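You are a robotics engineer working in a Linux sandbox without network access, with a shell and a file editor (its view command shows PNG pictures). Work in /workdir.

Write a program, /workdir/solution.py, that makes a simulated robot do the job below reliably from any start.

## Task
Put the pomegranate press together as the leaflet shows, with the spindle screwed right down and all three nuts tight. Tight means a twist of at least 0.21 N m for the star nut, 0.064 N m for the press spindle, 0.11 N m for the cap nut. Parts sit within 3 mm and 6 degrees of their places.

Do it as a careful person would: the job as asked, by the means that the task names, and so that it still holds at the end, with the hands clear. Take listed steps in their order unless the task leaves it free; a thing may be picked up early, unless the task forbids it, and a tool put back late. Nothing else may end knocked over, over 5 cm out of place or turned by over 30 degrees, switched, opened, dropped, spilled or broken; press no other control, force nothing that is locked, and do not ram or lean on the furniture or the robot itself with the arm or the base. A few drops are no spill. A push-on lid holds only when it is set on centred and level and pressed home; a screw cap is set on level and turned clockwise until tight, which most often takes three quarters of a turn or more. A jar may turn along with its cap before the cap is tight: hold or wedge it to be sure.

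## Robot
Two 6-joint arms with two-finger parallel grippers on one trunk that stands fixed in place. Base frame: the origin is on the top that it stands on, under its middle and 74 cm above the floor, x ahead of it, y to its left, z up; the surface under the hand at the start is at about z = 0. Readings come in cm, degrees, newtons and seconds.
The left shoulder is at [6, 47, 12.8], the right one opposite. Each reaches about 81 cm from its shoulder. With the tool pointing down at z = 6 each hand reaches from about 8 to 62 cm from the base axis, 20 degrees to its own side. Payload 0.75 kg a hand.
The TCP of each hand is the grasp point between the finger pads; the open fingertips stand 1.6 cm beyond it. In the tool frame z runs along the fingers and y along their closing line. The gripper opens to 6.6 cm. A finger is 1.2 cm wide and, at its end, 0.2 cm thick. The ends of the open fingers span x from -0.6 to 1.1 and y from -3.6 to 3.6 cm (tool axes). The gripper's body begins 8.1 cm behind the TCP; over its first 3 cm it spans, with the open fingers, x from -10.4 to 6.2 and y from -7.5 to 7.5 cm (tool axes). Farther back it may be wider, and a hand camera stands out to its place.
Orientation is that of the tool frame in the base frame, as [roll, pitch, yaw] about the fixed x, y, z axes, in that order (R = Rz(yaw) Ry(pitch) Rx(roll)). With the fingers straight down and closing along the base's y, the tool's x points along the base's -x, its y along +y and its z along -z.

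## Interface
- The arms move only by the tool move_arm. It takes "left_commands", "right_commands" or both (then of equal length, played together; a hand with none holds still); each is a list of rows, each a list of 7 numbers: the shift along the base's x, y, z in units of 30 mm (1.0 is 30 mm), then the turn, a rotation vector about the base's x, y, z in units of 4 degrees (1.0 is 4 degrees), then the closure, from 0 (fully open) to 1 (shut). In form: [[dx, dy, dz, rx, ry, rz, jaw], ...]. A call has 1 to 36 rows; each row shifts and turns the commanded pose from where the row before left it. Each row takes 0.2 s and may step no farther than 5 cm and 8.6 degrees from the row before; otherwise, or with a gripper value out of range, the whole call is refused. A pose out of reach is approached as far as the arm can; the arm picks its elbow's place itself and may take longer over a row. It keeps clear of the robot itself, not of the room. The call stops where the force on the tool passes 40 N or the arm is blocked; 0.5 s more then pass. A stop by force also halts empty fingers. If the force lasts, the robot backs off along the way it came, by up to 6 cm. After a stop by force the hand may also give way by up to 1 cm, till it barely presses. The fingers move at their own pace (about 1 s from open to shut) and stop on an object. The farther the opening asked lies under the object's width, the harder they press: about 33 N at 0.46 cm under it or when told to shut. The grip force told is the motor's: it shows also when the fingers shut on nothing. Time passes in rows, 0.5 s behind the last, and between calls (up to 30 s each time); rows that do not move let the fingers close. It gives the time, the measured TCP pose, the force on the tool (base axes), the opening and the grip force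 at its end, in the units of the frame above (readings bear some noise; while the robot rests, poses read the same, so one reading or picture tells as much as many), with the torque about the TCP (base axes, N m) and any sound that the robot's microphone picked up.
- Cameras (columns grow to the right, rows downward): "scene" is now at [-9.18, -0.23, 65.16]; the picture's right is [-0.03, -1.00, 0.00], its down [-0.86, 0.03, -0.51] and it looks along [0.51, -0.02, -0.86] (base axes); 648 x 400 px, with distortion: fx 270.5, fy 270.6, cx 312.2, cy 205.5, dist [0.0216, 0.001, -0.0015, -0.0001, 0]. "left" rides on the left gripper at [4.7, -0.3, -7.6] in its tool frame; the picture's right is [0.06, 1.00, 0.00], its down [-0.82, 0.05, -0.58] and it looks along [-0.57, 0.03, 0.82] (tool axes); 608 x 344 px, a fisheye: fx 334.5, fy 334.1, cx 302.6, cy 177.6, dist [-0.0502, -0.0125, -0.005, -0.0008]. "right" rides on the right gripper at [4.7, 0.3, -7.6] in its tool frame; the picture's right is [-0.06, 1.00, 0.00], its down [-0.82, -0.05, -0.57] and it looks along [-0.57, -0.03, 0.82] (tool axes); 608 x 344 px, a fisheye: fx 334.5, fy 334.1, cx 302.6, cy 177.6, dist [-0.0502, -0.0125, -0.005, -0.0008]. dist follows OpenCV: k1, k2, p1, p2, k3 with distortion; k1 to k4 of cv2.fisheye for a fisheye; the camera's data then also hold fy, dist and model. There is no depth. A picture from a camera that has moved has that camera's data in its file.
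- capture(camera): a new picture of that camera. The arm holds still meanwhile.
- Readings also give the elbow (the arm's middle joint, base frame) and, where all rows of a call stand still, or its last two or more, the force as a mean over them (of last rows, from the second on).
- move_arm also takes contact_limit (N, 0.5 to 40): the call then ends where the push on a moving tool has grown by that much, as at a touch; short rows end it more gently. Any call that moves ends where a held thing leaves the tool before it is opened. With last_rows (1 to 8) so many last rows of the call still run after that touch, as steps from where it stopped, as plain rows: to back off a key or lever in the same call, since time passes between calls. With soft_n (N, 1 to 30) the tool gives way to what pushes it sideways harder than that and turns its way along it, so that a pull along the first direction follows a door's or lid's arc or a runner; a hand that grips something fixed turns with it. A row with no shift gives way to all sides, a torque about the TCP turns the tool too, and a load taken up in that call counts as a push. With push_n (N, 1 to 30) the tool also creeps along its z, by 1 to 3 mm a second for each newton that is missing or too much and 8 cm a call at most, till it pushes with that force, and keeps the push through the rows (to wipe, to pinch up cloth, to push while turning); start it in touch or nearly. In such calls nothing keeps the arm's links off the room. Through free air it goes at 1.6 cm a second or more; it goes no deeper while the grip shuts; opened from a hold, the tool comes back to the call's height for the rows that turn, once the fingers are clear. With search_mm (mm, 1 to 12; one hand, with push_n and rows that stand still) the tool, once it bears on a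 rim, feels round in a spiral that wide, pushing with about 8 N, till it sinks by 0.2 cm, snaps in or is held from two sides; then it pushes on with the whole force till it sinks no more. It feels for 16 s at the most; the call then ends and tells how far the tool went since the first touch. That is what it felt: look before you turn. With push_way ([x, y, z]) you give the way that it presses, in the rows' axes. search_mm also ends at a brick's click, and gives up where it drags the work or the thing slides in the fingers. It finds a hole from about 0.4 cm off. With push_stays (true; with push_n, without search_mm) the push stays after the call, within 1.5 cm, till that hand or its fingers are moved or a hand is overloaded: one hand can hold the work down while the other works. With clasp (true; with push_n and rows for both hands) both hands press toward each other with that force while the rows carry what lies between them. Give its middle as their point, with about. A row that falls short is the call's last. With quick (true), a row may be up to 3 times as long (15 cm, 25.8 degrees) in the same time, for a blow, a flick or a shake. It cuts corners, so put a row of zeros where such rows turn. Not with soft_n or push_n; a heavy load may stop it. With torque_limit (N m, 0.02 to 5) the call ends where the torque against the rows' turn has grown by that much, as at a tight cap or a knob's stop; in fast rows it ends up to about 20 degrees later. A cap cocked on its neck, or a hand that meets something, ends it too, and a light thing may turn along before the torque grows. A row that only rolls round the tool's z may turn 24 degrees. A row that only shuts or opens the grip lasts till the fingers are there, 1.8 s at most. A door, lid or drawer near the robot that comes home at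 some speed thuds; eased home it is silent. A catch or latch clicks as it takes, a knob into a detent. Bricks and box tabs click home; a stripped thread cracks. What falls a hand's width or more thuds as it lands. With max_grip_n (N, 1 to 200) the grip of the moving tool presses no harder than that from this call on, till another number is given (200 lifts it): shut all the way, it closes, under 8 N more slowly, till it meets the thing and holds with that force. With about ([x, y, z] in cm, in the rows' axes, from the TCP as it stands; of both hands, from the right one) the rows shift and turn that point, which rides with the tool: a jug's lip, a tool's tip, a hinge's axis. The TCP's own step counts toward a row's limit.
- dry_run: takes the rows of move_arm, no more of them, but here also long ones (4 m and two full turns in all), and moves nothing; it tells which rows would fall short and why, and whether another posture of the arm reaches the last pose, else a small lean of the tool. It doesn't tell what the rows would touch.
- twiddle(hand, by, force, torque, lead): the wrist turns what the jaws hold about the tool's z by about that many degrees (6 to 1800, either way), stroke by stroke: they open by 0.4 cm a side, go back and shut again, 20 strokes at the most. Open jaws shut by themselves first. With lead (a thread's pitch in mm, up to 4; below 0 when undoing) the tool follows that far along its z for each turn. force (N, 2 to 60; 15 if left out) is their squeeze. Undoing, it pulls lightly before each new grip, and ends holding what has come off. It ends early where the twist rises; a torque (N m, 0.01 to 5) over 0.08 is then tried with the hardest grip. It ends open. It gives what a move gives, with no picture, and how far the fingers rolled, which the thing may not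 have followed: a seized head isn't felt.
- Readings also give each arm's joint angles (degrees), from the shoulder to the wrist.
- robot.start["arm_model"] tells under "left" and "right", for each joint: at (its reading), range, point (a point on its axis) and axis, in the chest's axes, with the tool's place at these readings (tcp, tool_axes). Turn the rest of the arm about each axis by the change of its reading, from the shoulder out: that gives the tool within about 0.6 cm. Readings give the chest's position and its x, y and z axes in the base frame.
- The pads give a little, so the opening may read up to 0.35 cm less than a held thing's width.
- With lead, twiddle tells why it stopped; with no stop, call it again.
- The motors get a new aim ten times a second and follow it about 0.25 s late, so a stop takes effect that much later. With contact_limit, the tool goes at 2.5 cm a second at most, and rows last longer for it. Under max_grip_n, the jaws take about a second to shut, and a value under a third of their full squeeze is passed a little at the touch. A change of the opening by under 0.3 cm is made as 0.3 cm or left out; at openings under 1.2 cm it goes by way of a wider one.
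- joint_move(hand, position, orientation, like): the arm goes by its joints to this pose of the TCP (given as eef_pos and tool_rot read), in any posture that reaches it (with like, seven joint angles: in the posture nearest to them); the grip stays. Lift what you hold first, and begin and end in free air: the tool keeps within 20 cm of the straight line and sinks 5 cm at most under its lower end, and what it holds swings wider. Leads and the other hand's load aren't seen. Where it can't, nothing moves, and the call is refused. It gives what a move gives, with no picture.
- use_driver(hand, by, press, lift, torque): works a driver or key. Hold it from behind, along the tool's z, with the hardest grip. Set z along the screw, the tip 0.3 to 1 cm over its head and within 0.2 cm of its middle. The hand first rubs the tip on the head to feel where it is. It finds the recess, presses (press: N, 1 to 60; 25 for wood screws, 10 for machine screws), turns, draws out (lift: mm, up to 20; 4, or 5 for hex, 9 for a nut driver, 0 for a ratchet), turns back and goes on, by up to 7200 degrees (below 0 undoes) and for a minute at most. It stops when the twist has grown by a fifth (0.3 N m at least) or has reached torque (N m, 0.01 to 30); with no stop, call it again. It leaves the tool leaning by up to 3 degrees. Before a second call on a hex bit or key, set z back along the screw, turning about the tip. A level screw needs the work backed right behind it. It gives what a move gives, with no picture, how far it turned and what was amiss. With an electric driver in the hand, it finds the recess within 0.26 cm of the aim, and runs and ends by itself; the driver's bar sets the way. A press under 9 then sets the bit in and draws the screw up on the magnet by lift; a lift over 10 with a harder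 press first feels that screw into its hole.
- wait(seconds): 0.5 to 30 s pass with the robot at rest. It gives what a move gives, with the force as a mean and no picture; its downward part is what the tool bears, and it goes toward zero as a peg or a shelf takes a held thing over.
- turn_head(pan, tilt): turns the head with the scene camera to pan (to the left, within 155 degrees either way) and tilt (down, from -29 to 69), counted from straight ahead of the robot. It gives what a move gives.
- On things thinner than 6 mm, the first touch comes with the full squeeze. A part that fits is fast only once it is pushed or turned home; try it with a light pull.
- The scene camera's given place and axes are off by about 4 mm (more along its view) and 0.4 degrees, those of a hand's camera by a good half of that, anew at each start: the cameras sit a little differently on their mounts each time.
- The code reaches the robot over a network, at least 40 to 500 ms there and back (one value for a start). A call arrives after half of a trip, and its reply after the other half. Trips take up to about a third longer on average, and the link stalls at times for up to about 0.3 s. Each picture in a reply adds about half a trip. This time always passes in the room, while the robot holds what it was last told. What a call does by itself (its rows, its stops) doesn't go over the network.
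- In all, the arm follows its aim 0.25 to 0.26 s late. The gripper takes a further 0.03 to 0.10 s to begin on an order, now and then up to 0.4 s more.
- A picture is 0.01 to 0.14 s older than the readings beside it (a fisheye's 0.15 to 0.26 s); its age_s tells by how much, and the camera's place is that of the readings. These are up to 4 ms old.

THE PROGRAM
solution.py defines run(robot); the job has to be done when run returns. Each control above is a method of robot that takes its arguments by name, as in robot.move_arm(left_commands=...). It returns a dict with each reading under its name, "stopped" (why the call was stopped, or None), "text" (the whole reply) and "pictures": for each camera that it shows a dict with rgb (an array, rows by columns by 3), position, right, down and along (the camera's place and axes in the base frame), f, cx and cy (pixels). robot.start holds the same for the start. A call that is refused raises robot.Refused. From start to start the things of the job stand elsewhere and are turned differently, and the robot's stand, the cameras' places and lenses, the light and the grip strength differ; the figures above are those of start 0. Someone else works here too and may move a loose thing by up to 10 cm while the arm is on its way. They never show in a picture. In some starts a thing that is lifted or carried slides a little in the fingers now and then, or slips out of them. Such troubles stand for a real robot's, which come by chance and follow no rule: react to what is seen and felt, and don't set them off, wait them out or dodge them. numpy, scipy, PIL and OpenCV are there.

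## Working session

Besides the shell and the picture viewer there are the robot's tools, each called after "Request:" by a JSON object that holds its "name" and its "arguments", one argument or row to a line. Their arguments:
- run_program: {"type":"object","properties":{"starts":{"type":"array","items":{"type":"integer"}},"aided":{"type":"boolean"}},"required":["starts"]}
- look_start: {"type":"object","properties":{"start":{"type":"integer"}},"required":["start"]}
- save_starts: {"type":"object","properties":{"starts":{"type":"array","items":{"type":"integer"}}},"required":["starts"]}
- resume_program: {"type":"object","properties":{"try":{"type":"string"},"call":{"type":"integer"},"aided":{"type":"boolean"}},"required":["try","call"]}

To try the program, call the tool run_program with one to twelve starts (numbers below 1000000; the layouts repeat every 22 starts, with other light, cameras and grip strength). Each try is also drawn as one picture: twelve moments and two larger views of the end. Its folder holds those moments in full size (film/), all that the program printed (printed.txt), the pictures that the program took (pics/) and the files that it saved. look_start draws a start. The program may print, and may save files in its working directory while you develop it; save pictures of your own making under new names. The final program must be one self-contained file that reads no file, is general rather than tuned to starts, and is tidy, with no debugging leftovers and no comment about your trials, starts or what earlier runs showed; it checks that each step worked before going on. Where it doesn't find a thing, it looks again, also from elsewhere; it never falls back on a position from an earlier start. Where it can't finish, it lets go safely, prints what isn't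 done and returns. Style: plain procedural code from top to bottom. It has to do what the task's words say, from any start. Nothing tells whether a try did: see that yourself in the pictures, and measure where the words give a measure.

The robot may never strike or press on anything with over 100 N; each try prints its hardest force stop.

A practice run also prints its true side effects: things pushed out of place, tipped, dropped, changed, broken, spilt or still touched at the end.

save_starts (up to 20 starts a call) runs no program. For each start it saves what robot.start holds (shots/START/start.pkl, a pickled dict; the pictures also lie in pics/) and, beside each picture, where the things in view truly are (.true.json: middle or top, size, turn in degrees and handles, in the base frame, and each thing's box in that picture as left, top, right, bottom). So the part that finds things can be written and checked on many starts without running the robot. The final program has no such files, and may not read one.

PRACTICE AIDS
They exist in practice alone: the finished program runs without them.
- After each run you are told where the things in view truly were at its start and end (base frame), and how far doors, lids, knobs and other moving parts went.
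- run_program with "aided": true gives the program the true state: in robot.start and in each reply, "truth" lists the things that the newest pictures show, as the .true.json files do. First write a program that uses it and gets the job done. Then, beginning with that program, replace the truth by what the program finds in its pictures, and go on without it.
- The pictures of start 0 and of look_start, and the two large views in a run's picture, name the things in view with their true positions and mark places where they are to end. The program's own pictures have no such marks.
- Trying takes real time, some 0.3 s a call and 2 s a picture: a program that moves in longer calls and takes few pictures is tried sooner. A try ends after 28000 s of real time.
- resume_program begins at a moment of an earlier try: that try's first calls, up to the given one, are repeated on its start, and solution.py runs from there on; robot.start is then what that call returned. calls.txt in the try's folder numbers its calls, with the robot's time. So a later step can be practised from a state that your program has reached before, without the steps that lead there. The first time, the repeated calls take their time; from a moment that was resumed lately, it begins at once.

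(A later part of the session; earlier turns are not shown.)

```bash
cd /workdir && ls && wc -l src/*.py && cat src/k_put.py
```

```text
both.sh
build.py
dv.py
e1.py
e2.py
e3.py
e4.py
e5.py
e6.py
e7.py
e8.py
ed.py
fits
fm.py
ghost.py
hm.py
hm2.py
lg.py
lu.sh
lu0.py
lu1.py
lu2.py
m1.py
m2.py
m3.py
m4.py
mont.py
mt.py
mv.py
old
pics
plot.py
q1.py
q10.py
q11.py
q12.py
q13.py
q14.py
q15.py
q2.py
q3.py
q4.py
q5.py
q6.py
q7.py
q8.py
q9.py
rp.py
runs
shots
solution.py
sp0.py
sp1.py
sp2.py
sp3.py
sp4.py
sp5.py
sp6.py
sp7.py
src
st.py
stack.py
start0
t1.py
t2.py
t3.py
t4.py
t5.py
t6.py
t7.py
t_base.py
t_err.py
t_err2.py
t_fing.py
t_lag.py
t_p1.py
t_p2.py
t_parts.py
t_plan.py
tk.py
top.py
tr.py
v
z1.py
z10.py
z11.py
z12.py
z13.py
z14.py
z2.py
z3.py
z4.py
z5.py
z6.py
z7.py
z8.py
z9.py
   148 src/a_geo.py
   117 src/b_solid.py
    66 src/c_arm.py
   154 src/d_fit.py
   167 src/e_parts.py
   157 src/f_room.py
   224 src/g_move.py
   160 src/h_look.py
   424 src/i_find.py
   196 src/j_take.py
   382 src/k_put.py
   137 src/l_move.py
   177 src/m_run.py
    89 src/x_bot.py
    93 src/x_cal.py
    12 src/x_cam.py
    46 src/x_dev.py
    33 src/x_kin.py
    97 src/x_tail.py
    33 src/x_view.py
  2912 total
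from j_take import *
# ---------------------------------------------------------------- putting parts on

GOOD_MATCH, POOR_MATCH = 0.3, 0.15
WITH_PLAY = ("cup", "catcher", "disc", "basket", "plunger")
HIDES_BASE = ("pan", "bar", "spindle")
HELD_TURNS = {"pan": (0, -3.5, 3.5), "basket": (0, -3.5, 3.5), "grip": (0, -7, 7, 15), "spindle": (0, -22, 22, 45)}
EASILY_TIPPED = ("pan", "plunger", "spindle")
WIDER_SWINGS = (0.22, 0.33, 0.45)
AIMS = [(0, 0, 0), (0, 0, 0)] + [(*xy, 0.8 * (-1) ** k) for k, xy in enumerate(circle(0.19, 6)[[0, 3, 2, 5, 4, 1]])]


def measure_held(job, arm, view, touched=False, solids=()):
    """Fits the held part to a picture. It may sit as before, have slid a little or have swung between the pads."""
    thing, hold, solids = arm.load, arm.load.parent, list(solids)
    start, found, swings = hold.T, [], thing.spec.width < 1
    spread = np.array((0.15, 0.12, 0.2, 2, 3, 5) if swings else (0.12, 0.08, 0.2, 1, 0.7, 20))
    guesses = [(1, start)] + [(0.8, start @ pose(UP * slid)) for slid in (-0.3, -0.6, -0.9, 0.3, 0.6, 0.9)]
    guesses += [(0.75, start @ nod(swing)) for swing in (4, -4, 9, -9, 15, -15)] * (swings or touched)
    turns = HELD_TURNS.get(thing.kind, (0,))
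    for weight, T in guesses:
        for turn, (reaches, leeway) in itertools.product(turns, (((2, 2), 0.15), ((6, 3, 2), 0.5))):
            hold.prior, hold.T, hold.sigma = T @ spin(turn), T @ spin(turn), spread * leeway
            fit([(view, [thing], solids)], reaches)
            match = agreement(view, [thing], solids)
            found.append((match * weight * np.exp(-norm(as_six(inv(T) @ hold.T) / spread) ** 2 / 16), match, hold.T))
        if best_of(found)[1] > 0.85 * max(thing.held_match, GOOD_MATCH):
            break
    for swing in (0, -12, 12, -25, 25):
        if best_of(found)[1] < 0.24:
            hold.prior, hold.T, hold.sigma = start @ nod(swing), start @ nod(swing), np.array((0.4, 0.1, 0.4, 3, 3, 8))
            match = search(view, hold, [thing], solids, 1.0, turns)
            found.append((match * (0.5 if swing else 0.65), match, hold.T))
    _, match, hold.T = best_of(found)
    hold.sigma = np.zeros(6)
    draw(view, [thing], solids, f'{thing.name} {match:.2f}')  #DBG
    print('   held', round(match, 2), len(found), as_six(inv(start) @ hold.T))  #DBG
    return match


def aim_view(view, thing):
    """For a part with one guide, the edges near that guide count most."""
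    view.focus = None if thing is None or is_keyed(thing) else apply(thing.holder.T, (*thing.seat[:2], thing.spec.entry))


def measure_base(job, arm, view, radius):
    """Fits the base, with the parts on it, to a picture. Where it fits badly, it may have been pushed aside."""
    base, found = job.things["base"], []
    start = flat(*base.T[:2, 3], 0, yaw_of(base.T))
    tries = [(radius, (0,), 0.5, 1)] if radius < 0.3 else [(radius, range(-6, 7, 3), 3, 1), (3.0, range(-18, 19, 3), 6, 0.85)]
    aim_view(view, arm.load)
    for reach, turns, turn, weight in tries:
        parts = [frame(part.T, (*[0.12 if part.kind in WITH_PLAY else 0.05] * 2, 0.05, 0, 0, 0.5 * is_keyed(part)), base, part.shape)
                 for part in with_parts(job, base)[1:]]
        base.prior = base.T = start
        base.sigma = np.array([reach, reach, 0.12, 0.25, 0.25, turn])
        match = search(view, base, [base] + parts, [arm.load] if arm.load else [], reach, turns)
        found.append((match * weight * (weight == 1 or match > GOOD_MATCH), match, base.T))
        if match > GOOD_MATCH or tilt_of(world(view.camera)) < 125:
            break
    _, match, base.T = best_of(found)
    base.sigma, view.focus = np.zeros(6), None
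    return match


def lined_up(arm, aim=(0, 0, 0)):
    """The tool's pose that has the held part on its seat, with the least turn from how it is now."""
    thing = arm.load
    return thing.holder.T @ flat(*np.add(thing.seat, (*aim[:2], 0)), turn_on_seat(thing) + aim[2]) @ inv(in_hand(arm))


def height_over(arm, T):
    """How far the held part is above the place that it has with the tool at T."""
    return -miss(arm, T, in_hand(arm)[:3, 3])[2]


def wiggle(job, arm, start, end, radius, twist=0.0):
    """Goes from one pose to another close by while the wrist swings the held part round in a rosette."""
    point, t = in_hand(arm)[:3, 3], np.linspace(0, 1, 64 if radius > 0.2 else 18 if arm.load.kind == "pan" else 32)
    swing, angle = radius * np.sin(np.pi * t) ** 0.7, 0.74 * np.arange(len(t))
    offsets = np.c_[swing * np.cos(angle), swing * np.sin(angle), twist * np.sin(4 * np.pi * t)]
    J = np.array([-miss(arm, hand_pose(arm), point, arm.q + 0.1 * np.eye(6)[j])[[0, 1, 5]] for j in (3, 4, 5)]).T / 0.1
    path = arm.q + np.linspace(fine_step(arm, start, point), fine_step(arm, end, point), len(t))
    path[:, 3:] += np.clip(np.linalg.solve(J, offsets.T).T, -20, 20)
    follow(job, arm, list(path), free=False)


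def lower(job, arm, T, height, swings, enough=0.0):
    """Takes the held part down to a height over its place, swinging it round where it catches. False if it stays caught."""
    for radius in swings:
        if radius:
            twist = 7 * radius * (arm.load.kind in ("pan", "bar", "grip"))
            wiggle(job, arm, raised(T, height_over(arm, T) - 0.05), raised(T, height), radius, twist)
        else:
            slide(job, arm, raised(T, height), 0.4, free=False)
        print('   down', round(height, 2), radius, round(height_over(arm, T), 2), miss(arm, T, in_hand(arm)[:3, 3])[:2], job.reply[arm.side + '_force'])  #DBG
        if height_over(arm, T) < max(enough, max(height, -0.05) + (0.33 if 0 < radius < 0.2 else 0.45)):
            return True
    return False


def carry_over(job, arm, wrist=None):
    """Brings the held part over its seat, if asked with the wrist's roll near some angle."""
    thing = arm.load
    choices = [(score - (0 if wrist is None else abs(motor_angles(arm, T)[5] - wrist) / 60), T)
               for score, T in seat_choices(job, arm, thing, inv(in_hand(arm))) if score > -0.2]
    room = surroundings(job, arm)
    for _, T in sorted(choices, key=lambda choice: -choice[0])[:6]:
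        if plan(arm, room, raised(T, thing.hover), 0.9):
            return travel(job, arm, raised(T, thing.hover))
    raise Trouble(f"the {thing.name} can't be brought to its place")


def look_past_load(job, arm, view):
    """A picture from a little aside, where more of the base and its parts show beside the held part."""
    here, room = hand_pose(arm), surroundings(job, arm)
    bodies = [job.things["bar"]] * 3 * job.things["bar"].done + with_parts(job, arm.load.holder)
    choices = []
    for shift in lattice((-12, 12), (-12, 12), (-6 * arm.load.lying, 0), 3):
        if ease(arm, room, [shifted(here, shift)]) > 1.8:
            moved = [frame(shifted(world(body), -shift), shape=body.shape) for body in bodies if body.kind not in WITH_PLAY]
            shown = sum(len(visible_edges(view, body, [arm.load]).index) for body in moved)
            choices.append((np.log(shown + 20) - 0.025 * norm(shift), shifted(here, shift)))
    if choices:
        approach(job, arm, best_of(choices)[1])
    return hand_view(job, arm)


def line_up(job, arm, aim, touched):
    """Brings the held part just over its guide, off by the aim (x, y, turn). Gives the tool's pose at the seat."""
    thing = arm.load
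    view = hand_view(job, arm)
    if measure_held(job, arm, view, touched) < POOR_MATCH:
        raise Trouble(f"the {thing.name} does not sit in the fingers as it should")
    base = 0 if thing.kind in HIDES_BASE else measure_base(job, arm, view, 0.8)
    for _ in range(2):
        if base < 0.2:
            view = look_past_load(job, arm, view)
            base = measure_base(job, arm, view, 0.8)
    print('  line up', round(base, 2), as_six(thing.parent.T))  #DBG
    if base < 0.2:
        raise Trouble(f"the place of the {thing.name} is not seen as it should be")
    if norm(miss(arm, lined_up(arm))[:2]) > 1:
        approach(job, arm, raised(lined_up(arm), thing.hover))
    slide(job, arm, raised(lined_up(arm), thing.depth + 0.6), 0.5)
    view = hand_view(job, arm)
    thing.held_match = measure_held(job, arm, view)
    if not is_keyed(thing):
        measure_base(job, arm, view, 0.25)
    debug_truth(job, arm)  #DBG
    T = lined_up(arm, aim)
    settle(job, arm, raised(T, thing.depth + 0.3), in_hand(arm)[:3, 3])
    return T


def stages(thing, down_to):
    """Heights over the seat by which the part is lowered, each with the swing that eases it past an edge there."""
    last, steps = down_to - 0.3, [(thing.depth - 0.7, 0.13)]
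    if thing.spec.entry == ROD_TOP:
        steps += [(THREAD_END + 0.3 - thing.seat[2], 0), (THREAD_END - 0.6 - thing.seat[2], 0.16)]
    steps += [(height, 0) for height in np.arange(steps[-1][0] - 1.6, last + 0.5, -1.6)]
    steps = [step for step in steps if step[0] > last + 0.05]
    return steps + [(last, 0 if steps else 0.13)]


def is_threaded(job, arm):
    """A part that has missed its guide tips or slides between the pads instead of going down."""
    thing = arm.load
    match = measure_held(job, arm, hand_view(job, arm), True, with_parts(job, thing.holder))
    T = inv(thing.holder.T) @ world(thing)
    ends = apply(T, [(x * is_keyed(thing), 0, 0) for x in RODS])[:, 2]
    print('   threaded', round(match, 2), ends - thing.spec.entry, round(tilt_of(T), 1), truly(job, thing))  #DBG
    return match > 0.45 * thing.held_match and tilt_of(T) < (5 if is_keyed(thing) else 9) and ends.max() < thing.spec.entry - 0.25


def go_down(job, arm, T, down_to):
    """Lowers the part from just over its guide. False if it has missed the guide or stays caught."""
    thing = arm.load
    for count, (height, swing) in enumerate(stages(thing, down_to)):
        wider = WIDER_SWINGS if count else () if thing.kind in EASILY_TIPPED else WIDER_SWINGS[:2]
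        if not lower(job, arm, T, height, (swing, *wider), 0 if count else (down_to + thing.depth) / 2):
            return False
        if count < 2 and thing.kind in HIDES_BASE + ("washer",) and not is_threaded(job, arm):
            return False
    return True


def enter(job, arm, down_to):
    """Threads the held part onto its guide and lowers it to this height over its seat. Gives the seated pose."""
    thing = arm.load
    for attempt, aim in enumerate(AIMS):
        T = line_up(job, arm, aim, attempt > 0)
        if go_down(job, arm, T, down_to):
            return T
        rise(job, arm, thing.hover - height_over(arm, T))
    raise Trouble(f"the {thing.name} does not go into its place")


def centre_on_seat(job, arm, T):
    """Holds a part that has play on its seat just over the middle of that play."""
    point = in_hand(arm)[:3, 3]
    slide(job, arm, raised(T, min(height_over(arm, T), 0.3) + 0.2))
    view = hand_view(job, arm)
    measure_held(job, arm, view, solids=with_parts(job, arm.load.holder))
    measure_base(job, arm, view, 0.25)
    debug_truth(job, arm)  #DBG
    goal = shifted(T, (apply(lined_up(arm), point) - apply(T, point)) * (1, 1, 0))
    settle(job, arm, raised(goal, height_over(arm, T)), point, 0.04)
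    print('   centred', miss(arm, goal, point), (goal - T)[:2, 3])  #DBG


def twist_of(job, arm):
    """The torque against turning clockwise."""
    return -float(np.dot(job.reply[arm.side + "_ft_torque"], hand_pose(arm)[:3, 2]))


def find_square(job, arm):
    """Lowers the grip onto the spindle's square and turns it there till it drops over it."""
    T = enter(job, arm, 1.5)
    slide(job, arm, raised(T, 0.6), 0.4, free=False)
    top = max(height_over(arm, T), 1.15)
    for _ in range(27):
        if height_over(arm, T) < top - 0.3 or twist_of(job, arm) > 0.16:
            break
        before, T = T, T @ in_hand(arm) @ spin(-7) @ inv(in_hand(arm))
        wiggle(job, arm, raised(before, top - 0.6), raised(T, top - 0.7), 0.11)
        print('   keying', round(top, 2), round(height_over(arm, T), 2), round(miss(arm, T)[5], 1), round(twist_of(job, arm), 2))  #DBG
    if not lower(job, arm, lined_up(arm) @ spin(-1), -0.3, (0, *WIDER_SWINGS)):
        raise Trouble("the grip does not go over the square")
    return T


def put_on(job, arm):
    """Puts the held part on the base and lets go of it."""
    thing = arm.load
    if thing.kind == "grip":
        carry_over(job, arm, wrist=-60)
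        T = find_square(job, arm)
    else:
        carry_over(job, arm)
        T = enter(job, arm, thing.spec.slack)
    if thing.kind in WITH_PLAY:
        centre_on_seat(job, arm, T)
    else:
        relax(job, arm)
    put_on_seat(thing)
    arm.load = None
    set_gap(job, arm, min(thing.spec.opening, thing.spec.width + 1.4))
    rise(job, arm, 3)


def shows_plunger(view, plunger, others):
    """The plunger's edges are faint, but its black is easily told from the white disc under it."""
    points = apply(world(plunger), np.c_[np.r_[circle(0.5, 8), circle(1.8, 16)], [5.8] * 8 + [0.45] * 16])
    pixels = pixels_of(view, points)
    pixels = pixels[shows(view, pixels) & unhidden(view, points, others + [plunger])]
    return len(pixels) > 3 and np.median(sample(tints(view), pixels)[:, 0]) < -0.7


def measure_seated(job, arm, thing):
    """Fits the base and a part on it to a new picture. Gives the part's match and its pose on the base."""
    view, found = hand_view(job, arm), []
    thing.parent = None
    if measure_base(job, arm, view, 0.4) > POOR_MATCH:
        for height in (0, 0.6, 1.2):
            body = frame(raised(flat(*thing.seat, yaw_of(thing.T)), height), parent=thing.holder, shape=thing.shape)
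            body.name = thing.name  #DBG
            body.sigma = np.array([0.1, 0.1, 0.4, 1, 1, 0 if thing.kind in ROUND else 10])
            others = [other for other in with_parts(job, thing.holder) if other is not thing]
            match = search(view, body, [body], others, 0.4, ANY_TURN.get(thing.kind, (0,)))
            if thing.kind == "plunger":
                match += 0.1 if shows_plunger(view, body, others) else -0.1
            found.append((match * (1 if height <= thing.spec.slack else 0.8), body.T))
    thing.parent = thing.holder
    print('  seated', *[f'{m:.2f}@{T[2, 3] - thing.seat[2]:.2f}' for m, T in found], best_of(found + [(0, thing.T)])[1][:2, 3] - thing.seat[:2], truly(job, thing))  #DBG
    return best_of(found + [(0, thing.T)])


def check_seated(job, arm, thing):
    """Makes sure, if need be from several sides, that the part is on its seat. If it is not, it counts as loose again."""
    looks, turn = [], yaw_of(thing.T)
    for side in (None, 0, 70, -70):
        if side is not None:
            middle = middle_of(thing.shape, world(thing))
            bring_camera(job, arm, middle, 18, tool_pose(middle, bearing(middle - SHOULDER[arm.side]) + side))
        match, T = measure_seated(job, arm, thing)
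        height = T[2, 3] - thing.seat[2]
        in_place = -0.6 < height < thing.spec.slack + 0.55 and tilt_of(T) < 4
        in_place &= norm(T[:2, 3] - thing.seat[:2]) < 0.45 and not (is_keyed(thing) and abs(wrap(yaw_of(T) - turn)) > 5)
        looks.append((match, T))
        if in_place and match > 0.23:
            thing.T = flat(*thing.seat, turn if is_keyed(thing) else yaw_of(T))
            thing.T = raised(thing.T, max(height, 0) * (thing.kind in THREADS))
            return
    match, T = best_of(looks)
    thing.T, thing.parent, thing.seen = thing.holder.T @ T, None, match > 0.22
    thing.measured, thing.done = thing.seen, False
    raise Trouble(f"the {thing.name} is not on its seat")


# ---------------------------------------------------------------- screwing

STROKE = 150.0
THREADS = {"star": Record(tight=0.21, height=1.85), "spindle": Record(tight=0.064, height=5.8),
           "cap": Record(tight=0.11, height=2.0)}


def upright_over(arm, thing, xy):
    """The tool's pose for turning a screwed part whose axis is at xy on the base."""
    point = (*xy, thing.seat[2] + THREADS[thing.kind].height)
    poses = [thing.holder.T @ tool_pose(point, azimuth) for azimuth in (90, -90)]
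    poses = [(-abs(q[5]), T) for T in poses for q in [motor_angles(arm, T)] if within_limits(q)]
    if not poses:
        raise Trouble(f"the {thing.name} is out of reach")
    return best_of(poses)[1]


def straddle(job, arm, thing):
    """Puts the open fingers round a screwed part, with the wrist's axis on the part's. Gives its height over its seat."""
    set_gap(job, arm, thing.spec.width + 1.5)
    approach(job, arm, raised(upright_over(arm, thing, thing.seat[:2]), 3.5))
    if not arm.aim_known:
        regain_aim(job, arm)
    heights = []
    for height in (1.0, 0.0):
        match, T = measure_seated(job, arm, thing)
        trusted = match > 0.2 and norm(T[:2, 3] - thing.seat[:2]) < 0.35
        goal = raised(upright_over(arm, thing, T[:2, 3] if trusted else thing.seat[:2]), height)
        slide(job, arm, goal, 0.5)
        settle(job, arm, goal, (0, 0, 0.7), 0.05 + 0.1 * height)
        heights += [T[2, 3] - thing.seat[2]] * bool(trusted)
    relax(job, arm)
    return min(heights, default=0.0)


def run_down(job, arm, thing):
    """Turns the part in long strokes till it meets its seat. The light grip slips there before the base can turn."""
    spec = thing.spec
    for _ in range(11):
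        roll(job, arm, -STROKE - arm.q[5])
        close_on(job, arm, thing, spec, 15 / spec.width)
        free = roll(job, arm, STROKE - arm.q[5], torque_limit=0.06)
        print('   stroke', round(arm.q[5]), arm.gap, round(twist_of(job, arm), 2), job.reply[arm.side + '_force'], job.reply[arm.side + '_finger_force'])  #DBG
        set_gap(job, arm, spec.width + 1.1)
        if not free:
            break


def tighten(job, arm, thing, wanted):
    """Turns on in small steps with a hard grip, bearing down so that the base stays put. Gives the twist reached."""
    close_on(job, arm, thing, thing.spec, 200)
    follow(job, arm, [motor_angles(arm, raised(hand_pose(arm), -0.5))], free=False)
    twists, reached = [0.0, 0.0], 0.0
    for step in range(16):
        roll(job, arm, 3)
        twists.append(twist_of(job, arm))
        reached = max(reached, np.mean(twists[-3:]))
        if reached >= wanted or (step > 8 and reached < 0.08):
            break
    print('   tighten', round(reached, 2), np.array(twists[2:]), arm.gap, job.reply[arm.side + '_force'], job.reply[arm.side + '_finger_force'])  #DBG
    relax(job, arm)
    set_gap(job, arm, thing.spec.width + 1.5)
    return reached


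def screw_down(job, arm, thing):
    """Screws a part that rests on its thread right down. The twist aimed at allows for the wrist's own friction."""
    tight, twist, snug = THREADS[thing.kind].tight, 0.0, False
    for _ in range(10):
        height = straddle(job, arm, thing)
        snug = snug and height < 0.4
        if snug:
            twist = tighten(job, arm, thing, tight + 0.1)
        else:
            run_down(job, arm, thing)
        rise(job, arm, 3.5)
        snug = not snug or twist > 0.1
        if twist > tight + 0.075:
            thing.T = flat(*thing.seat, yaw_of(thing.T))
            measure_seated(job, arm, thing)  #DBG
            return
    raise Trouble(f"the {thing.name} does not get tight")
```

```bash
cd /workdir && cat src/m_run.py && cat src/l_move.py
```

```text
from l_move import *
# ---------------------------------------------------------------- the job

STEPS = ["cup", "catcher", "pan", "disc", "basket", "plunger", "tube 1", "tube 2", "bar", "washer 1", "washer 2",
         "star 1", "star 2", "spindle", "grip", "cap"]


def new_thing(name, holder):
    kind = name.split()[0]
    thing = frame(flat(100, 0), shape=SHAPES[kind])
    vars(thing).update(name=name, kind=kind, number=int(name.endswith("2")), holder=holder, seen=False, measured=False,
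                       racked=kind in ("tube", "washer"), not_at=[], failed=[], done=False)
    return thing


def new_job(robot):
    base = new_thing("base", None)
    things = {"base": base, **{name: new_thing(name, base) for name in ["leaflet", "rack"] + STEPS}}
    return Record(robot=robot, reply=robot.start, arms={side: new_arm(robot.start, side) for side in SHOULDER},
                  things=things, clutter=[(35, 0, 70, ROD_TOP)], head_shift=np.zeros(3), edge=0.0, wall=66.0)


def look_round(job):
    """Takes both arms out of the way and finds what is on the table."""
    for arm in job.arms.values():
        park(job, arm)
    for pan in (-30, 20, 0):
        if pan == 0 or not all(job.things[kind].seen for kind in LARGE):
            view = head_view(job, pan)
            survey(job, view)
    print('  survey', job.scores, [name for name, thing in job.things.items() if not thing.seen])  #DBG
    return view


def get_ready(job):
    """Finds everything, and calibrates the right arm and the head's camera on the base."""
    base, right = job.things["base"], job.arms["right"]
    for arm in job.arms.values():
        if not arm.aim_known:
            regain_aim(job, arm)
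        park(job, arm)
    view = head_view(job)
    survey(job, view)
    if not all(job.things[kind].seen for kind in ("base", "leaflet", "rack")):
        view = look_round(job)
    if not base.seen:
        raise Trouble("the base is not to be seen")
    print('  survey', job.scores, [name for name, thing in job.things.items() if not thing.seen])  #DBG
    calibrate_mount(job, right)
    before = base.T
    calibrate_arm(job, right, base, 7)
    shift = (base.T - before)[:3, 3] * (1, 1, 0)
    if norm(shift) < 2.5:
        job.head_shift += shift
        for other in [view.camera] + [thing for thing in job.things.values() if thing is not base and thing.seen]:
            other.T = shifted(other.T, shift)
    sweep(job, [job.things[name] for name in STEPS], 5)
    park(job, job.arms["left"])
    map_clutter(job, view)


def find(job, thing):
    """Looks for a part that has not been seen yet, or was not where it had been."""
    if thing.kind != "spindle":
        look_round(job)
    sweep(job, [thing], 28)
    if not thing.seen:
        thing.not_at.clear()
        raise Trouble(f"the {thing.name} is not to be found")
    look_round(job)


def move_aside(job, thing, score):
    """Takes the part to a place on the table where the right hand gets a better hold of it, if there is one."""
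    right, left = job.arms["right"], job.arms["left"]
    park(job, right)
    giver = left if thing.T[1, 3] > -10 else right
    if not giver.calibrated:
        calibrate_mount(job, giver)
        calibrate_arm(job, giver, thing, 5)
    holds = [thing.spec] + [BY_THE_SHAFT] * (thing.kind == "spindle")
    better, way = best_of([choose_handover(job, giver, thing, spec) for spec in holds])
    print('  handover', giver.side, round(better, 2), way and (way[0].width, way[2][:2, 3]))  #DBG
    if better > max(score, 0):
        spec, T, place = way
        take(job, giver, thing, spec, T)
        set_down(job, giver, place)
        park(job, left)


def fetch(job, arm, thing):
    """Gets the part into the hand, so that it can be put on its seat."""
    if not thing.seen:
        find(job, thing)
    set_goal(thing)
    job.clutter = [post for post in job.clutter if norm(post[:2] - middle_of(thing.shape, thing.T)[:2]) > 5]
    score, T = choose_grasp(job, arm, thing, thing.T)
    print('  grasp', round(score, 2))  #DBG
    if score < 0.6:
        move_aside(job, thing, score)
        score, T = choose_grasp(job, arm, thing, thing.T)
    if score <= 0:
        raise Trouble(f"the {thing.name} can't be taken")
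    take(job, arm, thing, thing.spec, T)


def take_off(job, arm, thing):
    """Takes a part that is in the way off the base again, and stands it on the table."""
    thing.T, thing.parent, thing.measured, thing.done = world(thing), None, True, False
    fetch(job, arm, thing)
    free_hands(job)


def fit_part(job, thing):
    """Goes on with a part from wherever it is now: on the table, in the hand or on its seat."""
    arm, catcher, pan = job.arms["right"], job.things["catcher"], job.things["pan"]
    if is_loose(thing):
        if thing is catcher and pan.seen and world(pan)[2, 3] > 3:
            take_off(job, arm, pan)
        if thing.name == "tube 1":
            draw_base_near(job, arm)
        fetch(job, arm, thing)
    if arm.load is thing:
        put_on(job, arm)
    check_seated(job, arm, thing)
    if thing is pan and catcher.done:
        check_seated(job, arm, catcher)
    if thing.kind in THREADS:
        screw_down(job, arm, thing)
    thing.done = True


def free_hands(job):
    """Stands whatever is still held on the table, and takes the hands away."""
    for arm in job.arms.values():
        if arm.load is not None:
            rise(job, arm, 3)
            for place in table_places(job, arm.load, [arm]):
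                score, place = put_choice(job, arm, arm.load, inv(in_hand(arm)), place)
                if score > 1:
                    set_down(job, arm, place)
                    break
        elif arm.jaw == 1:
            set_gap(job, arm, min(arm.gap + 1.2, FULL_GAP))
        park(job, arm)


def keep_trying(job, step, *arguments):
    """Does a step, and after trouble begins it afresh. False if it does not work."""
    for attempt in range(8):
        try:
            if attempt:
                free_hands(job)
                look_round(job)
            step(job, *arguments)
            return True
        except Trouble as trouble:
            print(f"Trouble: {trouble}.")
            debug_trouble(job, *arguments)  #DBG
    return False


def left_over(job):
    return [name for name in STEPS if not job.things[name].done]


def run(robot):
    job = new_job(robot)
    if keep_trying(job, get_ready):
        mark(job, 'ready')  #DBG
        for _ in range(len(STEPS) + 6):
            step = left_over(job)[:1]  #DBG
            if not left_over(job) or not keep_trying(job, fit_part, job.things[left_over(job)[0]]):
                break
            mark(job, step[0])  #DBG
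    keep_trying(job, free_hands)
    print("Not fitted: " + ", ".join(left_over(job)) + "." if left_over(job) else "The press is put together.")
from k_put import *
# ---------------------------------------------------------------- moving things on the table


def free_places(job, things, places, margin):
    """Those of the places (moves of the things) that keep this far from all else, with the room that is left."""
    others = [other for other in job.things.values() if other.seen and not any(other is thing for thing in things)
              and not any(other is arm.load for arm in job.arms.values())]
    posts = np.array(ROBOT_POSTS + job.clutter + [post for other in others for post in posts_of(other)])
    own = np.array([post for thing in things for post in posts_of(thing)])
    found = []
    for move in places:
        xy = apply(move, own[:, :3] * (1, 1, 0))[:, :2]
        gap = (norm(xy[:, None] - posts[:, :2]) - posts[:, 2] - own[:, 2:3]).min()
        gap = min(gap, (xy[:, 1] - own[:, 2]).min() - job.edge)
        if gap > margin:
            found.append((gap, move))
    return found


def table_places(job, thing, arms):
    """Free places on the table for the part, those that suit these arms best first."""
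    rest = LOOKS[thing.kind].rest if thing.lying else np.eye(4)
    model = frame(rest, shape=thing.shape)
    turns = range(0, 360, 30) if thing.lying or is_keyed(thing) else (0,)
    moves = [flat(x, y, 0, turn) for x in np.arange(10, 46, 1.5) for y in np.arange(-48, 19, 1.5) for turn in turns]
    strain = lambda T: max(abs(norm((T[:3, 3] - SHOULDER[arm.side])[:2]) - 36) - 3 * (arm.side == "left") for arm in arms)
    thing.seen = False
    places = free_places(job, [model], [move for move in moves if strain(move) < 30], 1.0)
    thing.seen = True
    places = [move @ rest for gap, move in sorted(places, key=lambda place: strain(place[1]) - 2.5 * min(place[0], 4))]
    return places[:12] + places[12:300:7]


def put_choice(job, arm, thing, grasp, place):
    """The best way to stand the part at a place with this grasp: (ease, the part's pose)."""
    room = surroundings(job, arm, [thing], thing.spec.opening, load=False)
    poses = [place @ spin(turn) for turn in range(0, 360, 360 if is_keyed(thing) else 15 if thing.lying else 30)]
    return best_of([(ease(arm, room, [raised(T @ grasp, h) for h in (0, 3, 7)]), T) for T in poses])


def choose_handover(job, giver, thing, spec):
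    """A pose for the giver to take the part, and a place on the table from which the right arm can put it on."""
    taker = job.arms["right"]
    leans = (90, -90, 70, -70, 110, -110, 130, -130, 50, -50) if thing.lying else (0, 10, 20, -10, 30, -20, 40, -30)
    picks = [(*best_of(pick_choices(job, giver, thing, spec, grasp_pose(spec, grip, lean), thing.T)), rank)
             for rank, lean in enumerate(leans) for grip in spec.grips]
    picks = sorted([(score * 0.9 ** rank, T) for score, T, rank in picks if score > 0], key=lambda pick: -pick[0])[:12]
    choices = []
    for place in table_places(job, thing, [giver, taker]) if picks else []:
        ways = [(min(score, put), T, there) for score, T in picks
                for put, there in [put_choice(job, giver, thing, inv(thing.T) @ T, place)]]
        score, T, there = best_of(ways)
        if score > 0:
            choices.append((min(score, choose_grasp(job, taker, thing, there)[0]), (spec, T, there)))
            if choices[-1][0] > 2.2 - 0.05 * len(choices):
                break
    return best_of(choices)


def set_down(job, arm, place):
    """Stands the held part on the table at this pose and lets go of it."""
    thing = arm.load
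    travel(job, arm, raised(place @ inv(in_hand(arm)), 4))
    measure_held(job, arm, hand_view(job, arm), True)
    goal = place @ inv(in_hand(arm))
    settle(job, arm, raised(goal, 1.2), tolerance=0.3)
    slide(job, arm, raised(goal, -0.35), 0.3, free=False)
    relax(job, arm)
    thing.T, thing.parent, arm.load = shifted(place, (world(thing) - place)[:3, 3] * (1, 1, 0)), None, None
    set_gap(job, arm, thing.spec.opening)
    rise(job, arm, 3)


def base_strain(T):
    """By how much a base at T is too far off for the right arm to screw its parts on."""
    away = norm(apply(T, [(RODS[0], 0, 0), (RODS[1], 0, 0), (0, 0, 0)])[:, :2] - SHOULDER["right"][:2])
    return (away - (51.5, 51.5, 48.5)).max()


def towed(T, rod, pull):
    """The pose of a base at T once it is drawn by a rod. It swings round behind that rod like a trailer."""
    for step in [pull / 6] * 6:
        hitch = apply(T, (rod, 0, 0))
        lever = hitch - apply(T, (0, -2.5, 0))
        turn = np.degrees(np.cross(lever, step)[2] / (lever @ lever + 56))
        T = pose(hitch + step) @ spin(turn) @ pose(-hitch) @ T
    return T


def choose_drag(job, arm):
    """A rod, a pose for the tool on it, and a pull that brings the base within easy reach."""
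    base, drags = job.things["base"], []
    for rod, pull in itertools.product(RODS, lattice((-10, 4), (-10, 4), (0, 0), 1)):
        goal = towed(base.T, rod, pull)
        if base_strain(goal) < -0.7:
            for gap, move in free_places(job, with_parts(job, base), [goal @ inv(base.T)], 0.3):
                drags.append((norm((goal - base.T)[:3, 3]) + abs(yaw_of(move)) / 6 - min(gap, 2.5), rod, pull, move))
    room, far = surroundings(job, arm, gap=2.6), surroundings(job, arm, with_parts(job, base), 2.6)
    for _, rod, pull, move in sorted(drags, key=lambda drag: drag[0])[:25]:
        choices = []
        for (z, lean), azimuth in itertools.product(((9.5, 35), (9.5, -35), (11, 20), (13, 0)), range(0, 360, 15)):
            T = base.T @ grasp_pose(PARTS["tube"], (rod, 0, z, azimuth), lean)
            score = ease(arm, room, [raised(T, h) for h in (0, 4, 22 - z)])
            if score > 0 and ease(arm, far, [shifted(T, pull)]) > 0 and clearance(room, inv(move) @ shifted(T, pull)) > 0.3:
                choices.append((score + abs(T[:3, 1] @ unit(pull)) - 0.2 * z, T))
        if choices:
            return rod, best_of(choices)[1], pull
    raise Trouble("the base can't be brought within reach")


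def draw_base_near(job, arm):
    """Slides the base by one of its rods where it stands too far off."""
    base = job.things["base"]
    for _ in range(3):
        if base_strain(base.T) < 0:
            return
        rod, T, pull = choose_drag(job, arm)
        grasp = inv(base.T) @ T
        set_gap(job, arm, 2.6)
        travel(job, arm, raised(T, 22 - T[2, 3]))
        measure_base(job, arm, hand_view(job, arm), 0.7)
        T = base.T @ grasp
        slide(job, arm, T, 0.6)
        settle(job, arm, T, tolerance=0.15)
        set_gap(job, arm, 0)
        slide(job, arm, shifted(T, pull + 0.5 * unit(pull)), 0.2)
        relax(job, arm)
        print('  dragged', rod, pull, as_six(base.T)[[0, 1, 5]], end=' ')  #DBG
        base.T = towed(base.T, rod, (hand_pose(arm) - T)[:3, 3] * (1, 1, 0))
        set_gap(job, arm, 2.6)
        rise(job, arm, 22 - T[2, 3])
        print(as_six(base.T)[[0, 1, 5]], end=' ')  #DBG
        match = follow_base(job, hand_view(job, arm), 2.5, range(-20, 21, 4))
        print(round(match, 2), as_six(base.T)[[0, 1, 5]], base_strain(base.T))  #DBG
        if match < 0.25:
            raise Trouble("the base is not where it was drawn")
```

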